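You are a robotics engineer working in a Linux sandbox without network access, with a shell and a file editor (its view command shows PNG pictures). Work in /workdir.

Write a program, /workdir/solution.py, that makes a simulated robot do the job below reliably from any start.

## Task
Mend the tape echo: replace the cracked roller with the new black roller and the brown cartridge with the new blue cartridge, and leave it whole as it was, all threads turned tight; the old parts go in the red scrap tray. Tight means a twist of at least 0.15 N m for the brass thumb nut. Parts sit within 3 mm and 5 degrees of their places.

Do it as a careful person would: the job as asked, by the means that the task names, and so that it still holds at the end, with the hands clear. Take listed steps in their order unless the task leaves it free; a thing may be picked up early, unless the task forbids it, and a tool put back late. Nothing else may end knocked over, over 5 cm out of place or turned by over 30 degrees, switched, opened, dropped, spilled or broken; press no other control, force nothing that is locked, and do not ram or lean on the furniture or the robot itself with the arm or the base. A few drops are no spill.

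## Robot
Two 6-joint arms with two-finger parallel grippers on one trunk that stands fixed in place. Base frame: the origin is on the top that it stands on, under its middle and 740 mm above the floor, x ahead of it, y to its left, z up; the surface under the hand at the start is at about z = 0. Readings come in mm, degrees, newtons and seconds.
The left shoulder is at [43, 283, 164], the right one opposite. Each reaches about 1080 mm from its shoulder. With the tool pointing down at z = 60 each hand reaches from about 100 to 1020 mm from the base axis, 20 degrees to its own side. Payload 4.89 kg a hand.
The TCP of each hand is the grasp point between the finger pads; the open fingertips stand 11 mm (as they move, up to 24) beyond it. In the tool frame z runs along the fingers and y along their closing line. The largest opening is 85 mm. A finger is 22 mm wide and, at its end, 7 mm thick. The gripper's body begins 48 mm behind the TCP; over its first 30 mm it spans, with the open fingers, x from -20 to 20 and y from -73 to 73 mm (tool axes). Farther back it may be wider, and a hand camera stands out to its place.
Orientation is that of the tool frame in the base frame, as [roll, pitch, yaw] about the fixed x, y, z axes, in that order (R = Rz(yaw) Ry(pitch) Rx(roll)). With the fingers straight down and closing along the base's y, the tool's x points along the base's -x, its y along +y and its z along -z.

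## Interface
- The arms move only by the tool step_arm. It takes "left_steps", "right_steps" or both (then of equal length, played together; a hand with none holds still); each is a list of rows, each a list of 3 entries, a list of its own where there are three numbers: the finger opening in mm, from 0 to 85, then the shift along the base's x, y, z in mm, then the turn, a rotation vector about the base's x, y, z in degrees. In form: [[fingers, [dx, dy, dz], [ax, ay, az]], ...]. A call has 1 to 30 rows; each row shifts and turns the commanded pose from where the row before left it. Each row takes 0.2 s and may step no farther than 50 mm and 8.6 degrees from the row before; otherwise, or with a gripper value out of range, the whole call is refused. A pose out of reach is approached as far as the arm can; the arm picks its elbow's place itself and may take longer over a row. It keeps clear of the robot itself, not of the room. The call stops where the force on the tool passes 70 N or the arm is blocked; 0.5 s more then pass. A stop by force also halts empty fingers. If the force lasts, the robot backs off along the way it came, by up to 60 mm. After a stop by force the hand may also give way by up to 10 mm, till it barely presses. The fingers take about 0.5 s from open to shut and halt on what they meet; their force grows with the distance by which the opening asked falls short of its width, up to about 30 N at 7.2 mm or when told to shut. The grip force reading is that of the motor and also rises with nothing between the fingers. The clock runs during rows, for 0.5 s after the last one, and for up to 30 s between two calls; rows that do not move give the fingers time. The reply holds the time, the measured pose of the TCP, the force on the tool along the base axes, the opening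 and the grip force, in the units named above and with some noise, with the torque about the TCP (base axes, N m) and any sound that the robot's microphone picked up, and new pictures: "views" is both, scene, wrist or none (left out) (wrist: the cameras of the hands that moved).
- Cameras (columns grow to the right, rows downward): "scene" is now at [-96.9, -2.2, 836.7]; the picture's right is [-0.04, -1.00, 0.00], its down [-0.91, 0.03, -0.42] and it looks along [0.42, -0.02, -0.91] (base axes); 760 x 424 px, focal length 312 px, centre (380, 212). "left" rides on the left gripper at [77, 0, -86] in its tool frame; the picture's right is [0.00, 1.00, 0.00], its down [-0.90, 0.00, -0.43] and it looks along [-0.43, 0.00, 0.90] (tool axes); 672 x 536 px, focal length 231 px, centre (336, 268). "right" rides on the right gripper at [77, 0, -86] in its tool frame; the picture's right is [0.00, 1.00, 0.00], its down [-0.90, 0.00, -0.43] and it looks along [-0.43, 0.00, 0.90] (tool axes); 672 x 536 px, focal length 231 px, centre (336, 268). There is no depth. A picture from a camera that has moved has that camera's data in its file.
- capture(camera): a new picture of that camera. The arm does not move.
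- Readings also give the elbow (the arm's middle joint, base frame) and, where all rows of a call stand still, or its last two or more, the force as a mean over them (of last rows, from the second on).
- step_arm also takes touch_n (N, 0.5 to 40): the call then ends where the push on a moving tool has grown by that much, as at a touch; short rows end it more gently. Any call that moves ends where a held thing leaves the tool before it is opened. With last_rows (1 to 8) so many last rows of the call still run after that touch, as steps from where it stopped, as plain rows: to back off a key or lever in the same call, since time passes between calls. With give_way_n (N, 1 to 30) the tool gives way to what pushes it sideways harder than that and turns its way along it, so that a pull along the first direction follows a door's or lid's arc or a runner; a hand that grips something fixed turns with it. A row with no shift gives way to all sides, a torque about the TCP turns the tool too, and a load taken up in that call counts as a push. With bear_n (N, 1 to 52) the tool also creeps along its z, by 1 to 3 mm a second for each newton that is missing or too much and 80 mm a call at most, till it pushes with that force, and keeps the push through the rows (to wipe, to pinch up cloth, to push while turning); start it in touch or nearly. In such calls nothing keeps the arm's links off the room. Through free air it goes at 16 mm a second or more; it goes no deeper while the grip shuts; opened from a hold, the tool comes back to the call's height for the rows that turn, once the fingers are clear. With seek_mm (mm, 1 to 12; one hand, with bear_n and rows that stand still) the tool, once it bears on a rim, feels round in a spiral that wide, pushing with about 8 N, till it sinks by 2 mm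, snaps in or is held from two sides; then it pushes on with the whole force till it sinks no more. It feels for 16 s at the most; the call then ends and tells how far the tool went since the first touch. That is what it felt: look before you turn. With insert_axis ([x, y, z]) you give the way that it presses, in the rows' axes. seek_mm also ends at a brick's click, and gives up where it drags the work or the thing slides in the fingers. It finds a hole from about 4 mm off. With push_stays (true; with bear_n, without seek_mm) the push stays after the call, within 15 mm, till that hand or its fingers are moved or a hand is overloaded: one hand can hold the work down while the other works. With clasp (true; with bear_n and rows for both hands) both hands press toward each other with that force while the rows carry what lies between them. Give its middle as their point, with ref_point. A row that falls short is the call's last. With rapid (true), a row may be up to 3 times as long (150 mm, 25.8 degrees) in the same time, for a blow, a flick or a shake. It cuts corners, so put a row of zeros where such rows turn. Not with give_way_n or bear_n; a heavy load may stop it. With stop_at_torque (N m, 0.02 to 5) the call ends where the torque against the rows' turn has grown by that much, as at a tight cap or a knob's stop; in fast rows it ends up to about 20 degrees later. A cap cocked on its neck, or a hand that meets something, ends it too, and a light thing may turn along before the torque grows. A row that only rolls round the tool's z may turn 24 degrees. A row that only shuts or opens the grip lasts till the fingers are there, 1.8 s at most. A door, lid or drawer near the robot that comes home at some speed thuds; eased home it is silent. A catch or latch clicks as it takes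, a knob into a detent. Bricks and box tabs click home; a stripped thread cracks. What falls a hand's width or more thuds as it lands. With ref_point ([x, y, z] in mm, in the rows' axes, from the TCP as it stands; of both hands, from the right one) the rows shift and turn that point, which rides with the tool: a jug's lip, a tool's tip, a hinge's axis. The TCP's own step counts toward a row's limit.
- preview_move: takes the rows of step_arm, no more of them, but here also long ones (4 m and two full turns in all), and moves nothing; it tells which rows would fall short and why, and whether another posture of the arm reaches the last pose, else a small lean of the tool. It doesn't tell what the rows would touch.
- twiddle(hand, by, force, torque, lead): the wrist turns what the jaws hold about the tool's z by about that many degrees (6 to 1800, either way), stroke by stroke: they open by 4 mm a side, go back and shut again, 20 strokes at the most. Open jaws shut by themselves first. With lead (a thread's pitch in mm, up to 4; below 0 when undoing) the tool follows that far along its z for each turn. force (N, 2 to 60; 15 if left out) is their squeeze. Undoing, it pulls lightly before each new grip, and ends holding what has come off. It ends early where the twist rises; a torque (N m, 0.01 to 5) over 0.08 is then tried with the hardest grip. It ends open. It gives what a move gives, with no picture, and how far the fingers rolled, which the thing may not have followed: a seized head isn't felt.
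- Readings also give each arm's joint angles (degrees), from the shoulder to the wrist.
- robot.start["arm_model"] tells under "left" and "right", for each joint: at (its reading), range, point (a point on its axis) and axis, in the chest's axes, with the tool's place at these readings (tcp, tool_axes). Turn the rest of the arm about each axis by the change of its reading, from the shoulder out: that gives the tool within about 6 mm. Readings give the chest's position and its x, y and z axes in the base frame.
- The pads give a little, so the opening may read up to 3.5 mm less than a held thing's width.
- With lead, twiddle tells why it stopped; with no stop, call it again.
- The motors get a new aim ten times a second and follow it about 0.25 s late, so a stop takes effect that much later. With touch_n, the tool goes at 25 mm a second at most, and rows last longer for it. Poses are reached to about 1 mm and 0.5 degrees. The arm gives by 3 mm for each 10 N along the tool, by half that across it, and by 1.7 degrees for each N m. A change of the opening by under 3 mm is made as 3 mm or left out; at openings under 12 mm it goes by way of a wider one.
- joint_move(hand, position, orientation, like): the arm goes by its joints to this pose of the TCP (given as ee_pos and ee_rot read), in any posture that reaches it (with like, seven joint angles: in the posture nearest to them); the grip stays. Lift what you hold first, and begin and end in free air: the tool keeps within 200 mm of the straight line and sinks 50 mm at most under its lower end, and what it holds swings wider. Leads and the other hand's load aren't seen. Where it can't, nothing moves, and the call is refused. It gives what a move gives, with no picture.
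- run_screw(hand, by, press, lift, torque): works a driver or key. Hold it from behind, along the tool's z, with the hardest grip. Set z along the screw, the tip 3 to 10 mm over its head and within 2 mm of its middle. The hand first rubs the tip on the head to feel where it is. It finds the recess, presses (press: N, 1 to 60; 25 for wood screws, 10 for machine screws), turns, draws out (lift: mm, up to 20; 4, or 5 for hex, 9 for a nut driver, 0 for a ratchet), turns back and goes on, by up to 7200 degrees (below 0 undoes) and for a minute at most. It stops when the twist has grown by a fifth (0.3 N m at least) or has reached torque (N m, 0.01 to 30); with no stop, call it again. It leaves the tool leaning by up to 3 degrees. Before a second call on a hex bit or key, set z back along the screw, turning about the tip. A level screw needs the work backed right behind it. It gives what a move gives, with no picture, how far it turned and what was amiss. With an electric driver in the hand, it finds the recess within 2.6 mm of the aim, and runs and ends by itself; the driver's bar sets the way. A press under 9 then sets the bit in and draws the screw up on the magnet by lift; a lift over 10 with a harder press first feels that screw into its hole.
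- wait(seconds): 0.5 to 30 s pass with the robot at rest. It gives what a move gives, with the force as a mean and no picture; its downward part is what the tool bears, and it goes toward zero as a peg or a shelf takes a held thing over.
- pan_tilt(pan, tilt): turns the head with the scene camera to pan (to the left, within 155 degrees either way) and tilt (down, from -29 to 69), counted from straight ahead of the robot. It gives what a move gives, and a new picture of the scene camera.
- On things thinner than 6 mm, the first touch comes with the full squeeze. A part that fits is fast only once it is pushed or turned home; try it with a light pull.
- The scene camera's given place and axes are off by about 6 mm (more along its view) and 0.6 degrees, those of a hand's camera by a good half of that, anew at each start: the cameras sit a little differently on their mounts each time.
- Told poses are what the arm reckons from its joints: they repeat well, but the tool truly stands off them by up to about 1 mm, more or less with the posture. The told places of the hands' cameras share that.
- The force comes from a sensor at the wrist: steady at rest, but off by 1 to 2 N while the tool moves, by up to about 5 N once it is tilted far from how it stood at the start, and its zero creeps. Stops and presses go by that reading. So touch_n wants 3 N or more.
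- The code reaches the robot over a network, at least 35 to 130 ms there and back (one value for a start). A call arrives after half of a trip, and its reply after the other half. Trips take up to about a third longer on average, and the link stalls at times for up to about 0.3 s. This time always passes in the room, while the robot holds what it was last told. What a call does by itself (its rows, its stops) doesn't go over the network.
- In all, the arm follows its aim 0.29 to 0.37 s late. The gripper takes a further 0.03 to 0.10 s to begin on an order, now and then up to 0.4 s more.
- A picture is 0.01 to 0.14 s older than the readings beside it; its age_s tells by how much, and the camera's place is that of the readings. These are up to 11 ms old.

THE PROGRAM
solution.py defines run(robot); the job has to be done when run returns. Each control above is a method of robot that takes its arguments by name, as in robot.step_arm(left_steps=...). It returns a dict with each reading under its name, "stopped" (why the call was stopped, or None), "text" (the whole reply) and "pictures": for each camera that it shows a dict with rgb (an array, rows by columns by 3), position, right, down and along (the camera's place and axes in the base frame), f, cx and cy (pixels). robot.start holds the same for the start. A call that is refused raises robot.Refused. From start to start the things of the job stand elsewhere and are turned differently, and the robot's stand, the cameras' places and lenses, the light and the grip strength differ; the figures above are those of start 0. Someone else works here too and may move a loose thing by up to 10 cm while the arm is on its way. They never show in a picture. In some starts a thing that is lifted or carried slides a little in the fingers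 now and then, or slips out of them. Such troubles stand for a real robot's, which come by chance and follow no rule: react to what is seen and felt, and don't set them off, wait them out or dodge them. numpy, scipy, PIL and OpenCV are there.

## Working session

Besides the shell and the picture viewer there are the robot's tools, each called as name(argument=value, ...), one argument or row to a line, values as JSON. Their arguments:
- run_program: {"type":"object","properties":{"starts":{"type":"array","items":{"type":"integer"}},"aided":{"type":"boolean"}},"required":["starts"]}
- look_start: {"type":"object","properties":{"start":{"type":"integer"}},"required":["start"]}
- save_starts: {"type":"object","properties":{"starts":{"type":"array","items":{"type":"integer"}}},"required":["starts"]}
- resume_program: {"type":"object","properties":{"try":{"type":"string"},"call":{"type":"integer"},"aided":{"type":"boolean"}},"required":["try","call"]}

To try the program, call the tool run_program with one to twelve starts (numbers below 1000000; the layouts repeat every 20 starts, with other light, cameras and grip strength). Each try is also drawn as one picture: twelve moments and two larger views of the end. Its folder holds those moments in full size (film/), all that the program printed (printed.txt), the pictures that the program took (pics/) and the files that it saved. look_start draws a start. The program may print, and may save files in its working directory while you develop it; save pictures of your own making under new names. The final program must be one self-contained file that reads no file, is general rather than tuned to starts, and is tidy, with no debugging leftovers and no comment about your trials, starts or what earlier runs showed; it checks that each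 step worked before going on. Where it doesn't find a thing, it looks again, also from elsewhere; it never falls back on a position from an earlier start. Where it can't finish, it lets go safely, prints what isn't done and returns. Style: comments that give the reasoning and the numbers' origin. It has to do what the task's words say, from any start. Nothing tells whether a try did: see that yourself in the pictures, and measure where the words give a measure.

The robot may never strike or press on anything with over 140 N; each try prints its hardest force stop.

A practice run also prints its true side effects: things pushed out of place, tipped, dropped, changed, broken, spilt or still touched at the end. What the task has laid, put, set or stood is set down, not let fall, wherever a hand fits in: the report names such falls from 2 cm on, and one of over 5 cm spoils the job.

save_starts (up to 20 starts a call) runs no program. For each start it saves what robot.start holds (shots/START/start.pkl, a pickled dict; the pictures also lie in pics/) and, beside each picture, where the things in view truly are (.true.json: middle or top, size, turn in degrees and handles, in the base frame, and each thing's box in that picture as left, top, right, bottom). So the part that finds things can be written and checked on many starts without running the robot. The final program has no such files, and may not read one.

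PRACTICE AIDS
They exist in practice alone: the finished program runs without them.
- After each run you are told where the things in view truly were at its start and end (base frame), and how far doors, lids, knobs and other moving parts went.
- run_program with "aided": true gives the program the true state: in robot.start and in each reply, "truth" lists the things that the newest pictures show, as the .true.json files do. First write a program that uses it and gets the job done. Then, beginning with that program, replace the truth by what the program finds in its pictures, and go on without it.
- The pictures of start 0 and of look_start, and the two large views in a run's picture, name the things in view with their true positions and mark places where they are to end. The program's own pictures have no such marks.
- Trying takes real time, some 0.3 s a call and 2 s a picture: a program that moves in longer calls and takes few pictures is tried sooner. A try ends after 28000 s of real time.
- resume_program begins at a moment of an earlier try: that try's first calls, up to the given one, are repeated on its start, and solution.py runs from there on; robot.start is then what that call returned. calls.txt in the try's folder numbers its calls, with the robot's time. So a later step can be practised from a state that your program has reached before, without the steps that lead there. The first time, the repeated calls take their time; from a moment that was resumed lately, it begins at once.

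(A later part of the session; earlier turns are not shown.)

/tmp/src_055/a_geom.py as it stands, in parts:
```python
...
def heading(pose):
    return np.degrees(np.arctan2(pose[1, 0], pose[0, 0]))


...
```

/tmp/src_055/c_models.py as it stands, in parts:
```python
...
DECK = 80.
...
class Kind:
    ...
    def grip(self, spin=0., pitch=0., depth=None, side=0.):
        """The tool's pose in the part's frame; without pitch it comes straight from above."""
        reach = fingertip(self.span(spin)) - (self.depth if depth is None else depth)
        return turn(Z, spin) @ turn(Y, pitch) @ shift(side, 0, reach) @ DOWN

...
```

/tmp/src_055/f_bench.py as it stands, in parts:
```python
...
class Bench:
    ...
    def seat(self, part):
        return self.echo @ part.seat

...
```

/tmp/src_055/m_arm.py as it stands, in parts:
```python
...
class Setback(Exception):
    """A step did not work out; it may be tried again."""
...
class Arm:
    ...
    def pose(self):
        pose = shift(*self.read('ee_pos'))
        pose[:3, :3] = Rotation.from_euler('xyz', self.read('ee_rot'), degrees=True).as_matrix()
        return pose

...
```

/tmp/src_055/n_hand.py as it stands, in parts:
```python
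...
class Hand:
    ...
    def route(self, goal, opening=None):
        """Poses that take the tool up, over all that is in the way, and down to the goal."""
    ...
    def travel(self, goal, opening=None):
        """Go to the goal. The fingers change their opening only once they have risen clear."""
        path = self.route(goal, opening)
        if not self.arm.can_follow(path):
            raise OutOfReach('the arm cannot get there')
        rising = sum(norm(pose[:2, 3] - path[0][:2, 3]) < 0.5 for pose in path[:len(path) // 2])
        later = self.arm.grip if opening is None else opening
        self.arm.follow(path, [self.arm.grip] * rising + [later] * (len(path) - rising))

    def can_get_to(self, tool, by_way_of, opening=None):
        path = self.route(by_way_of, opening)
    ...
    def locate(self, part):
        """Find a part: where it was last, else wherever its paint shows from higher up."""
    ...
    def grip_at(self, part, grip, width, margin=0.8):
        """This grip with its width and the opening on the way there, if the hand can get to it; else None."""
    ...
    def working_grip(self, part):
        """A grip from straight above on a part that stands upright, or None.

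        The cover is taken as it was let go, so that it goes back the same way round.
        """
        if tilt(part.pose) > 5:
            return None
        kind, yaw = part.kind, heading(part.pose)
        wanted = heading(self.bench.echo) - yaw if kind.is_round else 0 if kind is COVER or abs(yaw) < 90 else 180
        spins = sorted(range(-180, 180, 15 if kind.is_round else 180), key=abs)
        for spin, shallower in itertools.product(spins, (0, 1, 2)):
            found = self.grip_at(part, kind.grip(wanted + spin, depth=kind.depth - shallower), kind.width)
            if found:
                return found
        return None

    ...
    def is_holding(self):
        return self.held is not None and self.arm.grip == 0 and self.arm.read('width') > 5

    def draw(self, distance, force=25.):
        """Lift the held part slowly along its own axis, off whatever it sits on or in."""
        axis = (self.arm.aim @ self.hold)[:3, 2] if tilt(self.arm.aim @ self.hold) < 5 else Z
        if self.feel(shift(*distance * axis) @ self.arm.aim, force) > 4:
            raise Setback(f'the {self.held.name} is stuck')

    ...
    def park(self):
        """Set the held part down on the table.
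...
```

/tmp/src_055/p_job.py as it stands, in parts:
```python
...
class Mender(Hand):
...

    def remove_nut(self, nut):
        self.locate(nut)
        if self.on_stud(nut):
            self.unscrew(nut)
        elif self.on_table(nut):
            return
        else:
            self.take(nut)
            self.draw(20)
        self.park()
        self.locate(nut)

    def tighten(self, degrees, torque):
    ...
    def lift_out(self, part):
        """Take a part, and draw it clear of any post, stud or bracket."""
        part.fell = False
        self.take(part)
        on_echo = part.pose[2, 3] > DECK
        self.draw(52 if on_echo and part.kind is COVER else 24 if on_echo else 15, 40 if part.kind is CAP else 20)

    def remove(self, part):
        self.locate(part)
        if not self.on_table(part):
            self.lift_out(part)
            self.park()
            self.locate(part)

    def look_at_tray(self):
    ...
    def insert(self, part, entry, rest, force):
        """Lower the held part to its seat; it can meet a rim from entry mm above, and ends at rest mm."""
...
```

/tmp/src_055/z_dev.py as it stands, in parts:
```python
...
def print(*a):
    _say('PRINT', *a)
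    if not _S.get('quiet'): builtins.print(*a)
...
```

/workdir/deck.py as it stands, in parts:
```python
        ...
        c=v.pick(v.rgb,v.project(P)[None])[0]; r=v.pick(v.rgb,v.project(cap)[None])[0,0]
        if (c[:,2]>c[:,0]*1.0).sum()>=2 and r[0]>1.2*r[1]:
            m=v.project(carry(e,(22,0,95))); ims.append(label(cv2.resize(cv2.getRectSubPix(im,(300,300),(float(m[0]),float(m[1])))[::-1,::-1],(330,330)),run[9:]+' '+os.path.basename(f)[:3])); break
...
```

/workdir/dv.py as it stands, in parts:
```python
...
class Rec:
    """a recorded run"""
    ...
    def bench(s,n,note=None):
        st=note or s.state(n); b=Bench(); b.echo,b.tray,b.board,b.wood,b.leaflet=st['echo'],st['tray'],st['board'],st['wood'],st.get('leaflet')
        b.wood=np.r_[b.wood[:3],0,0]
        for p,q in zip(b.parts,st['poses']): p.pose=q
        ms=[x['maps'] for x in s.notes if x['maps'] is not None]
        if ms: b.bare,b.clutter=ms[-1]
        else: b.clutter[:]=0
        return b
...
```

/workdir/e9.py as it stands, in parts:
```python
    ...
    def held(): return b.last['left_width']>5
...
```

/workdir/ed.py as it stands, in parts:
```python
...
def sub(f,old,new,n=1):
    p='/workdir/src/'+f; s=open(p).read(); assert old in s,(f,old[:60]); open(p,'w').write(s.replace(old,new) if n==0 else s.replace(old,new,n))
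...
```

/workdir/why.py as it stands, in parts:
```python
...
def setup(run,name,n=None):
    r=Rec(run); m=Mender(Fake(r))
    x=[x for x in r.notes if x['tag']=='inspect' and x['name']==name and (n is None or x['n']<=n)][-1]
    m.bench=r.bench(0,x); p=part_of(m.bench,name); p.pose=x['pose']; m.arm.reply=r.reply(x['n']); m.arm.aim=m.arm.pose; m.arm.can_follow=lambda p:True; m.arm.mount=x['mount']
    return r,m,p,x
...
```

View /workdir/v/a.png

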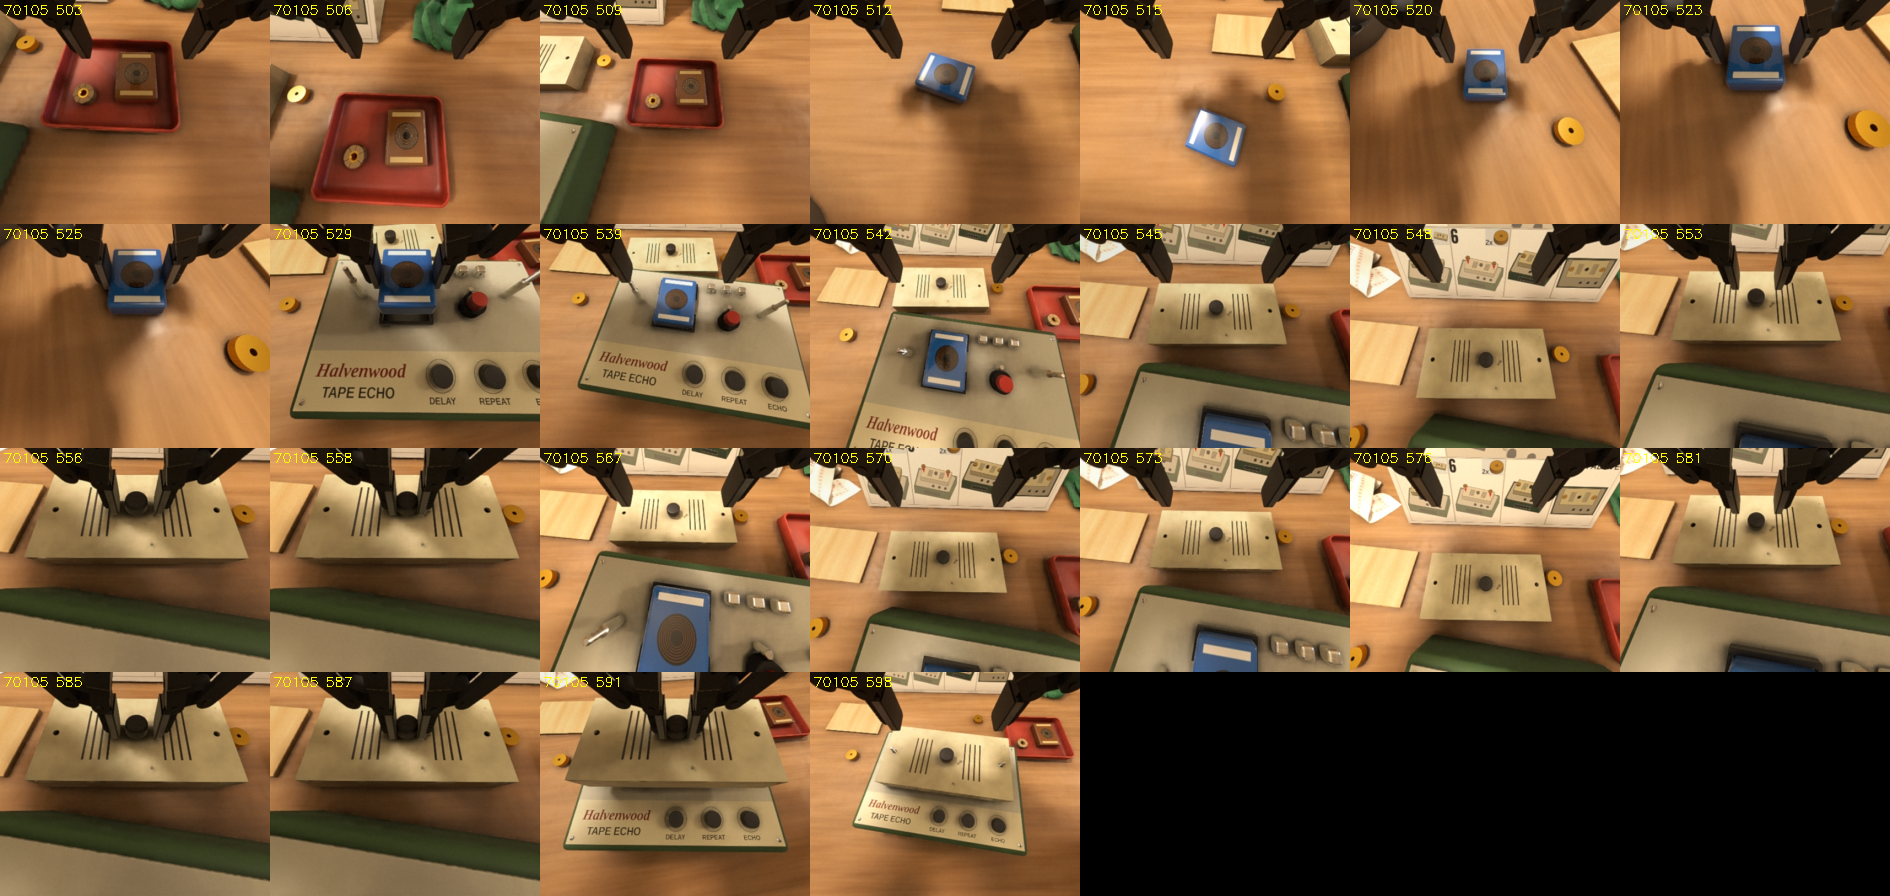

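```bash
cd /workdir; cat runs/04[3-9]_*/printed.txt runs/055_*/printed.txt | grep "Trying" | sed 's/row [0-9]*/row N/' | cut -c1-90 | sort | uniq -c | sort -rn; cat > /tmp/g3.py <<'E'
import sys; sys.path.insert(0,'/workdir')
from why import *
for d in sorted(glob.glob('/workdir/runs/05[0-4]_*')+glob.glob('/workdir/runs/04[0-2]_*')):
    run=os.path.basename(d)
    if not os.path.exists(d+'/rec.pkl'): continue
    R=Rec(run); xs=[x for x in R.notes if x['tag']=='inspect' and x['name']=='brown cartridge' and x['pose'][2,3]>80 and x['score']>.7]
    if not xs: continue
    x=[y for y in R.notes if y['tag']=='echo' and y['n']==xs[0]['n']]
    r,m,p,_=setup(run,'brown cartridge',xs[0]['n'])
    if x and x[0]['score']>.5: m.bench.echo=x[0]['pose']
    off=(inv(m.bench.seat(p))@p.pose)[:3,3]
    ok=[int(m.grip_at(p,p.kind.grip(0 if abs(heading(p.pose))<90 else 180,depth=3-s),50) is not None) for s in range(5)]
    print(run,off.round(1),ok)
E
python3 /tmp/g3.py 2>&1 | tail -45
```

```text
     13 Trying again: stopped in row N (left hand): the held thing left the tool; the commanded po
     11 Trying again: the red cap has moved.
     10 Trying again: the new roller has moved.
      2 Trying again: the red cap does not stay upright.
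      1 Trying again: the fingers missed the brown cartridge.
      1 Trying again: the cracked roller is not in the tray.
      1 Trying again: the cover has moved.
040_start166 [-0.2  0.   0.4] [0, 0, 1, 1, 1]
040_start168 [-0.5 -0.2  0.5] [0, 0, 1, 1, 1]
040_start169 [-0.1  0.   0.2] [0, 0, 1, 1, 1]
041_start155 [-0.1 -0.1  0. ] [0, 0, 1, 1, 1]
041_start161 [ 0.3 -0.3  0.2] [0, 0, 1, 1, 1]
041_start162 [-0.1 -0.   0.2] [0, 0, 1, 1, 1]
041_start163 [-0.2  0.1  0.2] [0, 0, 1, 1, 1]
041_start167 [-0.  -0.1 -0.1] [0, 0, 1, 1, 1]
041_start170 [-0.1  0.  -0.3] [0, 0, 0, 1, 1]
041_start171 [-0.2 -0.   0.5] [0, 0, 1, 1, 1]
041_start172 [-0.   0.   0.1] [0, 0, 1, 1, 1]
042_start155 [-0.2 -0.3  0. ] [0, 0, 1, 1, 1]
042_start167 [ 0.1 -0.1 -0.4] [0, 0, 0, 1, 1]
042_start172 [-0.1 -0.   0.1] [0, 0, 1, 1, 1]
042_start173 [-0.2 -0.1  0.2] [0, 0, 1, 1, 1]
042_start174 [ 0.1  0.1 -0.3] [0, 0, 0, 1, 1]
042_start175 [ 0. -0. -0.] [0, 0, 1, 1, 1]
052_start60116 [-0.  -0.   0.1] [0, 0, 1, 1, 1]
052_start60214 [ 0. -0.  0.] [0, 0, 1, 1, 1]
052_start60305 [-0.1 -0.1  0. ] [0, 0, 1, 1, 1]
052_start60407 [ 0.1  0.  -0.4] [0, 0, 0, 1, 1]
052_start60510 [ 0.1 -0.2 -0.5] [0, 0, 0, 1, 1]
052_start60611 [-0.2 -0.2  0.4] [0, 0, 1, 1, 1]
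052_start60719 [ 0.2 -0.1 -0.3] [0, 0, 0, 1, 1]
053_start60012 [-0.2 -0.   0.3] [0, 0, 1, 1, 1]
053_start61004 [-0.  -0.2 -0.2] [0, 0, 1, 1, 1]
053_start61113 [ 0.1 -0.1 -0.5] [0, 0, 0, 1, 1]
053_start61209 [-0.  -0.2 -0.1] [0, 0, 1, 1, 1]
054_start61209 [-0.1 -0.2  0. ] [0, 0, 1, 1, 1]
054_start62001 [-0.1 -0.   0.1] [0, 0, 1, 1, 1]
054_start62102 [-0.  -0.  -0.3] [0, 0, 0, 1, 1]
054_start62203 [-2.8  0.2 -1.4] [0, 0, 0, 0, 0]
054_start62408 [ 0.1  0.  -0.2] [0, 0, 1, 1, 1]
```

```bash
cd /workdir; cat > /tmp/e.py <<'E'
import sys; sys.path.insert(0,'/workdir')
from ed import *
sub('n_hand.py','''        """Go to the goal. The fingers change their opening only once they have risen clear."""
        path = self.route(goal, opening)
''','''        """Go to the goal. The fingers change their opening only once they have risen clear."""
        self.check_grip()
        path = self.route(goal, opening)
''')
sub('n_hand.py','''[later] * (len(path) - rising))
''','''[later] * (len(path) - rising))
        self.check_grip()
''')
sub('n_hand.py','''    def draw(self, distance, force=25.):
''','''    def check_grip(self):
        """The robot does not report every loss of a part, but the fingers then shut on nothing."""
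        if self.held and not self.is_holding():
            raise Setback(f'the {self.held.name} has slipped out')

    def draw(self, distance, force=25.):
''')
sub('n_hand.py','''        The cover is taken as it was let go, so that it goes back the same way round.
''','''        The cover is taken as it was let go, so that it goes back the same way round. The fingertips
        may stop up to 2 mm higher on a small part and 4 mm on a box, to clear the cartridge's brackets.
''')
sub('n_hand.py','''itertools.product(spins, (0, 1, 2)):''','''itertools.product(spins, range(3 if kind.is_round else 5)):''')
sub('p_job.py','''    def remove_nut(self, nut):
''','''    def set_aside(self, part):
        self.park()
        self.locate(part)
        if part.pose[2, 3] > DECK:
            raise Setback(f'the {part.name} is still on the echo')

    def remove_nut(self, nut):
''')
sub('p_job.py','''            self.draw(20)
        self.park()
        self.locate(nut)
''','''            self.draw(20)
        self.set_aside(nut)
''')
sub('p_job.py','''            self.lift_out(part)
            self.park()
            self.locate(part)
''','''            self.lift_out(part)
            self.set_aside(part)
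''')
E
python3 /tmp/e.py; grep -n "self.held = \|self.held, \|, self.held = " src/*.py; ./build.sh final; python3 /tmp/lint.py; python3 seq.py 055_start70002:60:420 >/dev/null; python3 - <<'E'
import cv2; print(cv2.imread('/workdir/v/a.png').shape)
E
```

```text
src/n_hand.py:17:        self.held = None  # the part between the fingers
src/n_hand.py:353:        self.held, self.hold = part, hold
src/n_hand.py:404:        part, here = self.held, self.arm.pose @ self.hold
src/n_hand.py:436:        self.held = None
src/p_job.py:83:            part, self.held = self.held, None
src/p_job.py:210:        nut.pose, self.held = self.arm.aim @ self.hold, None
2057 solution.py
unused arg board_edges eye
unused arg leaflet_edges eye
(2016, 1890, 3)
```

```bash
cd /workdir; cp solution.py /tmp/final_056.py; rm -rf /tmp/src_056; cp -r src /tmp/src_056; diff /tmp/final_055.py solution.py
```

```text
1265a1266
>         self.check_grip()
1271a1273
>         self.check_grip()
1448c1450,1451
<         The cover is taken as it was let go, so that it goes back the same way round.
---
>         The cover is taken as it was let go, so that it goes back the same way round. The fingertips
>         may stop up to 2 mm higher on a small part and 4 mm on a box, to clear the cartridge's brackets.
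1455c1458
<         for spin, shallower in itertools.product(spins, (0, 1, 2)):
---
>         for spin, shallower in itertools.product(spins, range(3 if kind.is_round else 5)):
1542a1546,1550
>     def check_grip(self):
>         """The robot does not report every loss of a part, but the fingers then shut on nothing."""
>         if self.held and not self.is_holding():
>             raise Setback(f'the {self.held.name} has slipped out')
> 
1836a1845,1850
>     def set_aside(self, part):
>         self.park()
>         self.locate(part)
>         if part.pose[2, 3] > DECK:
>             raise Setback(f'the {part.name} is still on the echo')
> 
1846,1847c1860
<         self.park()
<         self.locate(nut)
---
>         self.set_aside(nut)
1897,1898c1910
<             self.park()
<             self.locate(part)
---
>             self.set_aside(part)
```

run_program(
  starts=[80000,80101,80203,80313,80414,80516,80617,80718,80812,80905,81007,81102],
)

```text
start 80000: the program ran to its end; ended at 991 s after 656 calls; force stops 0; side effects: none; picture: runs/056_start80000/film.png
truly, at the start (base frame, mm): green tape echo middle [259.0, 18.0, 65.0], turned -96.0 degrees; new black roller middle [379.0, 260.0, 15.0], turned -101.0 degrees; blue cartridge middle [300.0, 354.0, 17.0], turned -74.0 degrees; cream head cover middle [287.0, 15.0, 107.0], turned -96.0 degrees; brass thumb nut middle [296.0, 99.0, 122.0], turned -96.0 degrees; brass thumb nut middle [277.0, -70.0, 122.0], turned -96.0 degrees; scrap tray top [314.0, -225.0, 4.0], turned -99.0 degrees; tape echo leaflet middle [580.0, 30.0, 133.0], turned -90.0 degrees; green t-shirt middle [566.0, -347.0, 34.0], its own corners (two of the hem, then the upper outer ends) [[497.0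, -347.0, 2.0], [554.0, -347.0, 1.0], [594.0, -441.0, 1.0], [507.0, -265.0, 5.0]], the middle of its top edge [657.0, -353.0, 2.0], 21% lying open; napkin middle [582.0, 412.0, 18.0], its own corners [[606.0, 521.0, 1.0], [562.0, 439.0, 2.0], [546.0, 280.0, 1.0], [634.0, 389.0, 1.0]], 26% lying open; spares board middle [347.0, 288.0, 4.0], turned -97.0 degrees; red scrap tray middle [314.0, -225.0, 13.0], turned -99.0 degrees
truly, at the end (base frame, mm): green tape echo middle [259.0, 18.0, 65.0], turned -96.0 degrees; cream head cover middle [286.0, 15.0, 107.0], turned -96.0 degrees; brass thumb nut middle [296.0, 99.0, 122.0], turned -6.0 degrees; brass thumb nut middle [277.0, -70.0, 122.0], turned -7.0 degrees; cracked roller middle [312.0, -181.0, 11.0], turned -148.0 degrees; brown cartridge middle [312.0, -245.0, 14.0], turned -90.0 degrees; scrap tray top [314.0, -225.0, 4.0], turned -99.0 degrees
Trying again: stopped in row 4 (left hand): the held thing left the tool; the commanded pose is now the measured one.
The tape echo is mended, and the old parts are in the tray.

start 80101: the program ran to its end; ended at 951 s after 599 calls; force stops 0; side effects: none; picture: runs/056_start80101/film.png
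truly, at the start (base frame, mm): green tape echo middle [268.0, -62.0, 65.0], turned -102.0 degrees; new black roller middle [335.0, 162.0, 15.0], turned 32.0 degrees; blue cartridge middle [316.0, 256.0, 18.0], turned -9.0 degrees; cream head cover middle [295.0, -68.0, 107.0], turned -102.0 degrees; brass thumb nut middle [313.0, 15.0, 122.0], turned -102.0 degrees; brass thumb nut middle [277.0, -151.0, 122.0], turned -102.0 degrees; scrap tray top [255.0, -328.0, 4.0], turned -89.0 degrees; green t-shirt middle [516.0, -447.0, 34.0], its own corners (two of the hem, then the upper outer ends) [[447.0, -447.0, 2.0], [504.0, -447.0, 1.0], [545.0, -541.0, 1.0], [457.0, -365.0, 5.0]], the middle of its top edge [607.0, -452.0, 2.0], 21% lying open; tape echo leaflet middle [530.0, -70.0, 133.0], turned -90.0 degrees; spares board middle [297.0, 189.0, 4.0], turned -94.0 degrees; napkin middle [532.0, 312.0, 18.0], its own corners [[556.0, 421.0, 1.0], [512.0, 339.0, 2.0], [496.0, 180.0, 1.0], [584.0, 289.0, 1.0]], 26% lying open
truly, at the end (base frame, mm): green tape echo middle [268.0, -62.0, 65.0], turned -102.0 degrees; cream head cover middle [294.0, -69.0, 107.0], turned -103.0 degrees; brass thumb nut middle [313.0, 15.0, 122.0], turned -35.0 degrees; brass thumb nut middle [277.0, -151.0, 122.0], turned -47.0 degrees; cracked roller middle [272.0, -292.0, 11.0], turned -74.0 degrees; brown cartridge middle [256.0, -349.0, 14.0], turned -135.0 degrees; scrap tray top [255.0, -328.0, 4.0], turned -89.0 degrees
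The tape echo is mended, and the old parts are in the tray.

start 80203: the program ran to its end; ended at 982 s after 636 calls; force stops 0; side effects: none; picture: runs/056_start80203/film.png
truly, at the start (base frame, mm): green tape echo middle [286.0, 31.0, 65.0], turned -93.0 degrees; new black roller middle [402.0, 259.0, 15.0], turned 96.0 degrees; blue cartridge middle [322.0, 325.0, 18.0], turned -105.0 degrees; cream head cover middle [314.0, 30.0, 107.0], turned -93.0 degrees; brass thumb nut middle [318.0, 115.0, 122.0], turned -93.0 degrees; brass thumb nut middle [310.0, -55.0, 122.0], turned -93.0 degrees; scrap tray top [323.0, -228.0, 4.0], turned -117.0 degrees; tape echo leaflet middle [585.0, 51.0, 133.0], turned -90.0 degrees; green t-shirt middle [566.0, -347.0, 34.0], its own corners (two of the hem, then the upper outer ends) [[497.0, -347.0, 2.0], [554.0, -347.0, 1.0], [594.0, -441.0, 1.0], [507.0, -265.0, 5.0]], the middle of its top edge [657.0, -353.0, 2.0], 21% lying open; napkin middle [582.0, 412.0, 18.0], its own corners [[606.0, 521.0, 1.0], [562.0, 439.0, 2.0], [546.0, 280.0, 1.0], [634.0, 389.0, 1.0]], 26% lying open; spares board middle [351.0, 285.0, 4.0], turned -86.0 degrees; red scrap tray middle [323.0, -228.0, 13.0], turned -117.0 degrees
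truly, at the end (base frame, mm): green tape echo middle [286.0, 31.0, 65.0], turned -93.0 degrees; cream head cover middle [314.0, 31.0, 107.0], turned -93.0 degrees; brass thumb nut middle [318.0, 115.0, 122.0], turned -52.0 degrees; brass thumb nut middle [310.0, -55.0, 122.0], turned -38.0 degrees; cracked roller middle [314.0, -263.0, 11.0], turned -84.0 degrees; brown cartridge middle [328.0, -205.0, 14.0], turned -90.0 degrees; scrap tray top [323.0, -228.0, 4.0], turned -117.0 degrees; tape echo leaflet middle [585.0, 51.0, 133.0], turned -90.0 degrees
Trying again: stopped in row 22 (left hand): the held thing left the tool; the commanded pose is now the measured one.
The tape echo is mended, and the old parts are in the tray.

start 80313: the program ran to its end; ended at 989 s after 622 calls; force stops 0; side effects: none; picture: runs/056_start80313/film.png
truly, at the start (base frame, mm): green tape echo middle [199.0, -3.0, 65.0], turned -87.0 degrees; new black roller middle [254.0, 168.0, 15.0], turned -36.0 degrees; blue cartridge middle [356.0, 171.0, 17.0], turned 103.0 degrees; cream head cover middle [227.0, -1.0, 107.0], turned -87.0 degrees; brass thumb nut middle [223.0, 84.0, 122.0], turned -87.0 degrees; brass thumb nut middle [231.0, -86.0, 122.0], turned -87.0 degrees; scrap tray top [343.0, -252.0, 4.0], turned -87.0 degrees; napkin middle [532.0, 362.0, 18.0], its own corners [[556.0, 471.0, 1.0], [512.0, 389.0, 2.0], [496.0, 230.0, 1.0], [584.0, 339.0, 1.0]], 26% lying open; green t-shirt middle [516.0, -397.0, 34.0], its own corners (two of the hem, then the upper outer ends) [[447.0, -397.0, 2.0], [504.0, -397.0, 1.0], [544.0, -491.0, 1.0], [457.0, -315.0, 5.0]], the middle of its top edge [607.0, -403.0, 2.0], 21% lying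 open; tape echo leaflet middle [536.0, -46.0, 133.0], turned -91.0 degrees; red scrap tray middle [343.0, -252.0, 13.0], turned -87.0 degrees
truly, at the end (base frame, mm): green tape echo middle [199.0, -2.0, 65.0], turned -87.0 degrees; cream head cover middle [227.0, 0.0, 107.0], turned -87.0 degrees; brass thumb nut middle [223.0, 84.0, 122.0], turned -44.0 degrees; brass thumb nut middle [231.0, -86.0, 122.0], turned 38.0 degrees; cracked roller middle [343.0, -211.0, 11.0], turned -72.0 degrees; brown cartridge middle [336.0, -268.0, 14.0], turned -90.0 degrees; scrap tray top [343.0, -251.0, 4.0], turned -87.0 degrees
The tape echo is mended, and the old parts are in the tray.

start 80414: the program ran to its end; ended at 1108 s after 694 calls; force stops 0; side effects: none; picture: runs/056_start80414/film.png
truly, at the start (base frame, mm): green tape echo middle [249.0, -13.0, 65.0], turned -95.0 degrees; new black roller middle [250.0, 185.0, 15.0], turned -90.0 degrees; blue cartridge middle [202.0, 284.0, 18.0], turned 34.0 degrees; cream head cover middle [277.0, -15.0, 107.0], turned -95.0 degrees; brass thumb nut middle [285.0, 69.0, 122.0], turned -95.0 degrees; brass thumb nut middle [269.0, -100.0, 122.0], turned -95.0 degrees; scrap tray top [254.0, -271.0, 4.0], turned -92.0 degrees; tape echo leaflet middle [480.0, -20.0, 133.0], turned -90.0 degrees; green t-shirt middle [466.0, -397.0, 34.0], its own corners (two of the hem, then the upper outer ends) [[397.0, -397.0, 2.0], [454.0, -397.0, 1.0], [494.0, -491.0, 1.0], [407.0, -315.0, 5.0]], the middle of its top edge [557.0, -403.0, 2.0], 21% lying open; napkin middle [482.0, 362.0, 18.0], its own corners [[506.0, 471.0, 1.0], [462.0, 389.0, 2.0], [446.0, 230.0, 1.0], [534.0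, 339.0, 1.0]], 26% lying open; spares board middle [250.0, 230.0, 4.0], turned -90.0 degrees
truly, at the end (base frame, mm): green tape echo middle [249.0, -13.0, 65.0], turned -95.0 degrees; cream head cover middle [277.0, -16.0, 107.0], turned -95.0 degrees; brass thumb nut middle [285.0, 69.0, 122.0], turned 33.0 degrees; brass thumb nut middle [269.0, -100.0, 122.0], turned -61.0 degrees; cracked roller middle [271.0, -237.0, 11.0], turned -75.0 degrees; brown cartridge middle [240.0, -285.0, 14.0], turned -90.0 degrees; scrap tray top [254.0, -271.0, 4.0], turned -92.0 degrees; tape echo leaflet middle [480.0, -20.0, 133.0], turned -90.0 degrees
Trying again: stopped in row 7 (left hand): the held thing left the tool; the commanded pose is now the measured one.
The tape echo is mended, and the old parts are in the tray.

start 80516: the program ran to its end; ended at 1137 s after 677 calls; force stops 0; side effects: none; picture: runs/056_start80516/film.png
truly, at the start (base frame, mm): green tape echo middle [183.0, 46.0, 65.0], turned -88.0 degrees; new black roller middle [194.0, 260.0, 15.0], turned -3.0 degrees; blue cartridge middle [215.0, 355.0, 18.0], turned -16.0 degrees; cream head cover middle [211.0, 47.0, 107.0], turned -88.0 degrees; brass thumb nut middle [208.0, 132.0, 122.0], turned -88.0 degrees; brass thumb nut middle [215.0, -38.0, 122.0], turned -88.0 degrees; scrap tray top [222.0, -210.0, 4.0], turned -101.0 degrees; tape echo leaflet middle [435.0, 0.0, 133.0], turned -89.0 degrees; green t-shirt middle [416.0, -347.0, 34.0], its own corners (two of the hem, then the upper outer ends) [[347.0, -347.0, 2.0], [404.0, -347.0, 1.0], [444.0, -441.0, 1.0], [357.0, -265.0, 5.0]], the middle of its top edge [507.0, -353.0, 2.0],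 21% lying open; napkin middle [432.0, 412.0, 18.0], its own corners [[456.0, 521.0, 1.0], [412.0, 439.0, 2.0], [396.0, 280.0, 1.0], [484.0, 389.0, 1.0]], 26% lying open
truly, at the end (base frame, mm): green tape echo middle [183.0, 46.0, 65.0], turned -87.0 degrees; cream head cover middle [212.0, 47.0, 107.0], turned -88.0 degrees; brass thumb nut middle [208.0, 132.0, 122.0], turned -11.0 degrees; brass thumb nut middle [215.0, -38.0, 122.0], turned -43.0 degrees; cracked roller middle [231.0, -172.0, 11.0], turned -74.0 degrees; brown cartridge middle [216.0, -228.0, 14.0], turned -60.0 degrees; scrap tray top [222.0, -210.0, 4.0], turned -101.0 degrees; tape echo leaflet middle [435.0, 0.0, 133.0], turned -89.0 degrees
The tape echo is mended, and the old parts are in the tray.

start 80617: the program ran to its end; ended at 1011 s after 652 calls; force stops 0; side effects: none; picture: runs/056_start80617/film.png
truly, at the start (base frame, mm): green tape echo middle [233.0, 85.0, 65.0], turned -84.0 degrees; new black roller middle [301.0, 282.0, 13.0], turned -121.0 degrees; blue cartridge middle [262.0, 357.0, 18.0], turned -102.0 degrees; cream head cover middle [261.0, 88.0, 107.0], turned -84.0 degrees; brass thumb nut middle [252.0, 173.0, 122.0], turned -84.0 degrees; brass thumb nut middle [269.0, 4.0, 122.0], turned -84.0 degrees; scrap tray top [264.0, -176.0, 4.0], turned -118.0 degrees; tape echo leaflet middle [482.0, 68.0, 133.0], turned -90.0 degrees; napkin middle [482.0, 462.0, 18.0], its own corners [[506.0, 571.0, 1.0], [462.0, 489.0, 2.0], [446.0, 330.0, 1.0], [534.0, 439.0, 1.0]], 26% lying open; green t-shirt middle [466.0, -297.0, 34.0], its own corners (two of the hem, then the upper outer ends) [[397.0, -297.0, 2.0], [454.0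, -297.0, 1.0], [494.0, -391.0, 1.0], [407.0, -215.0, 5.0]], the middle of its top edge [557.0, -303.0, 2.0], 21% lying open
truly, at the end (base frame, mm): green tape echo middle [233.0, 85.0, 65.0], turned -84.0 degrees; cream head cover middle [260.0, 88.0, 107.0], turned -84.0 degrees; brass thumb nut middle [252.0, 173.0, 122.0], turned 51.0 degrees; brass thumb nut middle [269.0, 4.0, 122.0], turned -39.0 degrees; cracked roller middle [264.0, -132.0, 11.0], turned -89.0 degrees; brown cartridge middle [256.0, -196.0, 14.0], turned -90.0 degrees; scrap tray top [264.0, -176.0, 4.0], turned -118.0 degrees; tape echo leaflet middle [482.0, 68.0, 133.0], turned -90.0 degrees
The tape echo is mended, and the old parts are in the tray.

start 80718: the program ran to its end; ended at 943 s after 605 calls; force stops 0; side effects: none; picture: runs/056_start80718/film.png
truly, at the start (base frame, mm): green tape echo middle [195.0, -53.0, 65.0], turned -91.0 degrees; new black roller middle [300.0, 125.0, 15.0], turned 27.0 degrees; blue cartridge middle [312.0, 230.0, 18.0], turned -74.0 degrees; cream head cover middle [223.0, -53.0, 107.0], turned -91.0 degrees; brass thumb nut middle [224.0, 32.0, 122.0], turned -91.0 degrees; brass thumb nut middle [221.0, -138.0, 122.0], turned -91.0 degrees; scrap tray top [324.0, -300.0, 4.0], turned -101.0 degrees; tape echo leaflet middle [532.0, -110.0, 133.0], turned -91.0 degrees; napkin middle [532.0, 312.0, 18.0], its own corners [[556.0, 421.0, 1.0], [512.0, 339.0, 2.0], [496.0, 180.0, 1.0], [584.0, 289.0, 1.0]], 26% lying open; green t-shirt middle [516.0, -447.0, 34.0], its own corners (two of the hem, then the upper outer ends) [[447.0, -447.0, 2.0], [504.0, -447.0, 1.0], [545.0, -541.0, 1.0], [457.0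, -365.0, 5.0]], the middle of its top edge [607.0, -452.0, 2.0], 21% lying open; spares board middle [318.0, 179.0, 4.0], turned -94.0 degrees
truly, at the end (base frame, mm): green tape echo middle [195.0, -52.0, 65.0], turned -91.0 degrees; cream head cover middle [223.0, -54.0, 107.0], turned -91.0 degrees; brass thumb nut middle [224.0, 32.0, 122.0], turned -46.0 degrees; brass thumb nut middle [221.0, -138.0, 122.0], turned -2.0 degrees; cracked roller middle [312.0, -260.0, 11.0], turned -104.0 degrees; brown cartridge middle [329.0, -316.0, 14.0], turned -105.0 degrees; scrap tray top [324.0, -300.0, 4.0], turned -101.0 degrees
The tape echo is mended, and the old parts are in the tray.

start 80812: the program ran to its end; ended at 1103 s after 660 calls; force stops 0; side effects: none; picture: runs/056_start80812/film.png
truly, at the start (base frame, mm): green tape echo middle [189.0, 36.0, 65.0], turned -77.0 degrees; new black roller middle [215.0, 283.0, 15.0], turned 73.0 degrees; blue cartridge middle [243.0, 353.0, 16.0], turned 75.0 degrees; cream head cover middle [216.0, 42.0, 107.0], turned -77.0 degrees; brass thumb nut middle [197.0, 125.0, 122.0], turned -77.0 degrees; brass thumb nut middle [235.0, -41.0, 122.0], turned -77.0 degrees; scrap tray top [226.0, -229.0, 4.0], turned -108.0 degrees; tape echo leaflet middle [430.0, 30.0, 133.0], turned -90.0 degrees; napkin middle [432.0, 412.0, 18.0], its own corners [[456.0, 521.0, 1.0], [412.0, 439.0, 2.0], [396.0, 280.0, 1.0], [484.0, 389.0, 1.0]], 26% lying open; green t-shirt middle [416.0, -347.0, 34.0], its own corners (two of the hem, then the upper outer ends) [[347.0, -347.0, 2.0], [404.0, -347.0, 1.0], [445.0, -441.0, 1.0], [357.0, -265.0, 5.0]], the middle of its top edge [507.0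, -352.0, 2.0], 21% lying open
truly, at the end (base frame, mm): green tape echo middle [189.0, 36.0, 65.0], turned -77.0 degrees; cream head cover middle [216.0, 42.0, 107.0], turned -77.0 degrees; brass thumb nut middle [197.0, 125.0, 122.0], turned -46.0 degrees; brass thumb nut middle [236.0, -41.0, 122.0], turned -1.0 degrees; cracked roller middle [223.0, -189.0, 11.0], turned -75.0 degrees; brown cartridge middle [223.0, -253.0, 14.0], turned -90.0 degrees; scrap tray top [226.0, -229.0, 4.0], turned -108.0 degrees; tape echo leaflet middle [430.0, 30.0, 133.0], turned -90.0 degrees
The tape echo is mended, and the old parts are in the tray.

start 80905: the program ran to its end; ended at 967 s after 621 calls; force stops 0; side effects: none; picture: runs/056_start80905/film.png
truly, at the start (base frame, mm): green tape echo middle [235.0, -68.0, 65.0], turned -98.0 degrees; new black roller middle [444.0, 103.0, 12.0], turned 172.0 degrees; blue cartridge middle [252.0, 256.0, 10.0], turned -20.0 degrees; cream head cover middle [263.0, -71.0, 107.0], turned -98.0 degrees; brass thumb nut middle [275.0, 13.0, 122.0], turned -98.0 degrees; brass thumb nut middle [252.0, -156.0, 122.0], turned -98.0 degrees; scrap tray top [362.0, -306.0, 4.0], turned -92.0 degrees; tape echo leaflet middle [633.0, -68.0, 133.0], turned -91.0 degrees; green t-shirt middle [616.0, -447.0, 34.0], its own corners (two of the hem, then the upper outer ends) [[547.0, -447.0, 2.0], [604.0, -447.0, 1.0], [645.0, -541.0, 1.0], [557.0, -365.0, 5.0]], the middle of its top edge [707.0, -452.0, 2.0], 21% lying open; spares board middle [432.0, 185.0, 4.0], turned -96.0 degrees; red scrap tray middle [362.0, -306.0, 13.0], turned -92.0 degrees; napkin middle [632.0, 312.0, 18.0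], its own corners [[656.0, 421.0, 1.0], [612.0, 339.0, 2.0], [596.0, 180.0, 1.0], [684.0, 289.0, 1.0]], 26% lying open
truly, at the end (base frame, mm): green tape echo middle [235.0, -67.0, 65.0], turned -98.0 degrees; cream head cover middle [263.0, -70.0, 107.0], turned -98.0 degrees; brass thumb nut middle [274.0, 13.0, 122.0], turned -89.0 degrees; brass thumb nut middle [252.0, -155.0, 122.0], turned -57.0 degrees; cracked roller middle [344.0, -268.0, 11.0], turned -74.0 degrees; brown cartridge middle [353.0, -324.0, 14.0], turned -90.0 degrees; scrap tray top [362.0, -306.0, 4.0], turned -92.0 degrees
The tape echo is mended, and the old parts are in the tray.

start 81007: the program ran to its end; ended at 952 s after 619 calls; force stops 0; side effects: none; picture: runs/056_start81007/film.png
truly, at the start (base frame, mm): green tape echo middle [266.0, -68.0, 65.0], turned -95.0 degrees; new black roller middle [366.0, 185.0, 15.0], turned -91.0 degrees; blue cartridge middle [422.0, 255.0, 18.0], turned -59.0 degrees; cream head cover middle [294.0, -70.0, 107.0], turned -95.0 degrees; brass thumb nut middle [302.0, 14.0, 122.0], turned -95.0 degrees; brass thumb nut middle [287.0, -155.0, 122.0], turned -95.0 degrees; scrap tray top [400.0, -330.0, 4.0], turned -79.0 degrees; tape echo leaflet middle [630.0, -77.0, 133.0], turned -90.0 degrees; red scrap tray middle [400.0, -330.0, 13.0], turned -79.0 degrees; green t-shirt middle [616.0, -447.0, 34.0], its own corners (two of the hem, then the upper outer ends) [[547.0, -447.0, 2.0], [604.0, -447.0, 1.0], [645.0, -541.0, 1.0], [557.0, -365.0, 5.0]], the middle of its top edge [707.0, -452.0, 2.0], 21% lying open; spares board middle [415.0, 186.0, 4.0], turned -93.0 degrees; napkin middle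 [632.0, 312.0, 18.0], its own corners [[656.0, 421.0, 1.0], [612.0, 339.0, 2.0], [596.0, 180.0, 1.0], [684.0, 289.0, 1.0]], 26% lying open
truly, at the end (base frame, mm): green tape echo middle [266.0, -68.0, 65.0], turned -95.0 degrees; cream head cover middle [294.0, -71.0, 107.0], turned -95.0 degrees; brass thumb nut middle [302.0, 14.0, 122.0], turned -60.0 degrees; brass thumb nut middle [287.0, -155.0, 122.0], turned -41.0 degrees; cracked roller middle [376.0, -292.0, 11.0], turned -119.0 degrees; brown cartridge middle [401.0, -348.0, 14.0], turned -90.0 degrees; scrap tray top [400.0, -330.0, 4.0], turned -79.0 degrees
Trying again: stopped in row 7 (left hand): the held thing left the tool; the commanded pose is now the measured one.
The tape echo is mended, and the old parts are in the tray.

start 81102: the program ran to its end; ended at 1001 s after 653 calls; force stops 0; side effects: none; picture: runs/056_start81102/film.png
truly, at the start (base frame, mm): green tape echo middle [253.0, 32.0, 65.0], turned -100.0 degrees; new black roller middle [367.0, 203.0, 13.0], turned 81.0 degrees; blue cartridge middle [453.0, 233.0, 18.0], turned -48.0 degrees; cream head cover middle [281.0, 27.0, 107.0], turned -100.0 degrees; brass thumb nut middle [295.0, 111.0, 122.0], turned -100.0 degrees; brass thumb nut middle [266.0, -57.0, 122.0], turned -100.0 degrees; scrap tray top [435.0, -223.0, 4.0], turned -95.0 degrees; tape echo leaflet middle [631.0, 33.0, 133.0], turned -90.0 degrees; red scrap tray middle [435.0, -223.0, 13.0], turned -95.0 degrees; green t-shirt middle [616.0, -347.0, 34.0], its own corners (two of the hem, then the upper outer ends) [[547.0, -347.0, 2.0], [604.0, -347.0, 1.0], [645.0, -441.0, 1.0], [557.0, -265.0, 5.0]],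 the middle of its top edge [707.0, -352.0, 2.0], 21% lying open; spares board middle [403.0, 280.0, 4.0], turned -93.0 degrees; napkin middle [632.0, 412.0, 18.0], its own corners [[656.0, 521.0, 1.0], [612.0, 439.0, 2.0], [596.0, 280.0, 1.0], [684.0, 389.0, 1.0]], 26% lying open
truly, at the end (base frame, mm): green tape echo middle [253.0, 32.0, 65.0], turned -100.0 degrees; cream head cover middle [280.0, 26.0, 107.0], turned -100.0 degrees; brass thumb nut middle [295.0, 111.0, 122.0], turned -62.0 degrees; brass thumb nut middle [266.0, -57.0, 122.0], turned -57.0 degrees; cracked roller middle [423.0, -179.0, 11.0], turned -135.0 degrees; brown cartridge middle [431.0, -237.0, 14.0], turned -105.0 degrees; scrap tray top [435.0, -223.0, 4.0], turned -95.0 degrees
The tape echo is mended, and the old parts are in the tray.
```

```bash
cd /workdir; sed -i 's/(c\[:,2\]>c\[:,0\]\*1.0).sum()>=2/(c[:,2]>c[:,0]*0.9).sum()>=2/' deck.py; python3 deck.py runs/056_*; cp v/a.png v/deck.png; cmp solution.py /tmp/final_056.py && cmp solution.py runs/056_start81102/solution.py && echo same; python3 /tmp/lint.py; grep -n "^import\|^from\|open(\|print(\|truth\|sleep" solution.py; grep -n -i "start [0-9]\|trial\|earlier run\|debug\|TODO" solution.py
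```

```text
same
unused arg board_edges eye
unused arg leaflet_edges eye
8:import contextlib
9:import functools
10:import itertools
12:import cv2
13:import numpy as np
14:from numpy.linalg import inv, norm
15:from scipy.spatial.transform import Rotation
1740:                print(f'Trying again: {setback}.')
2054:        print('The tape echo is mended, and the old parts are in the tray.')
2056:        print(f'Stopped: {trouble}. Not done: ' + '; '.join(name for name, _ in to_do) + '.')
```

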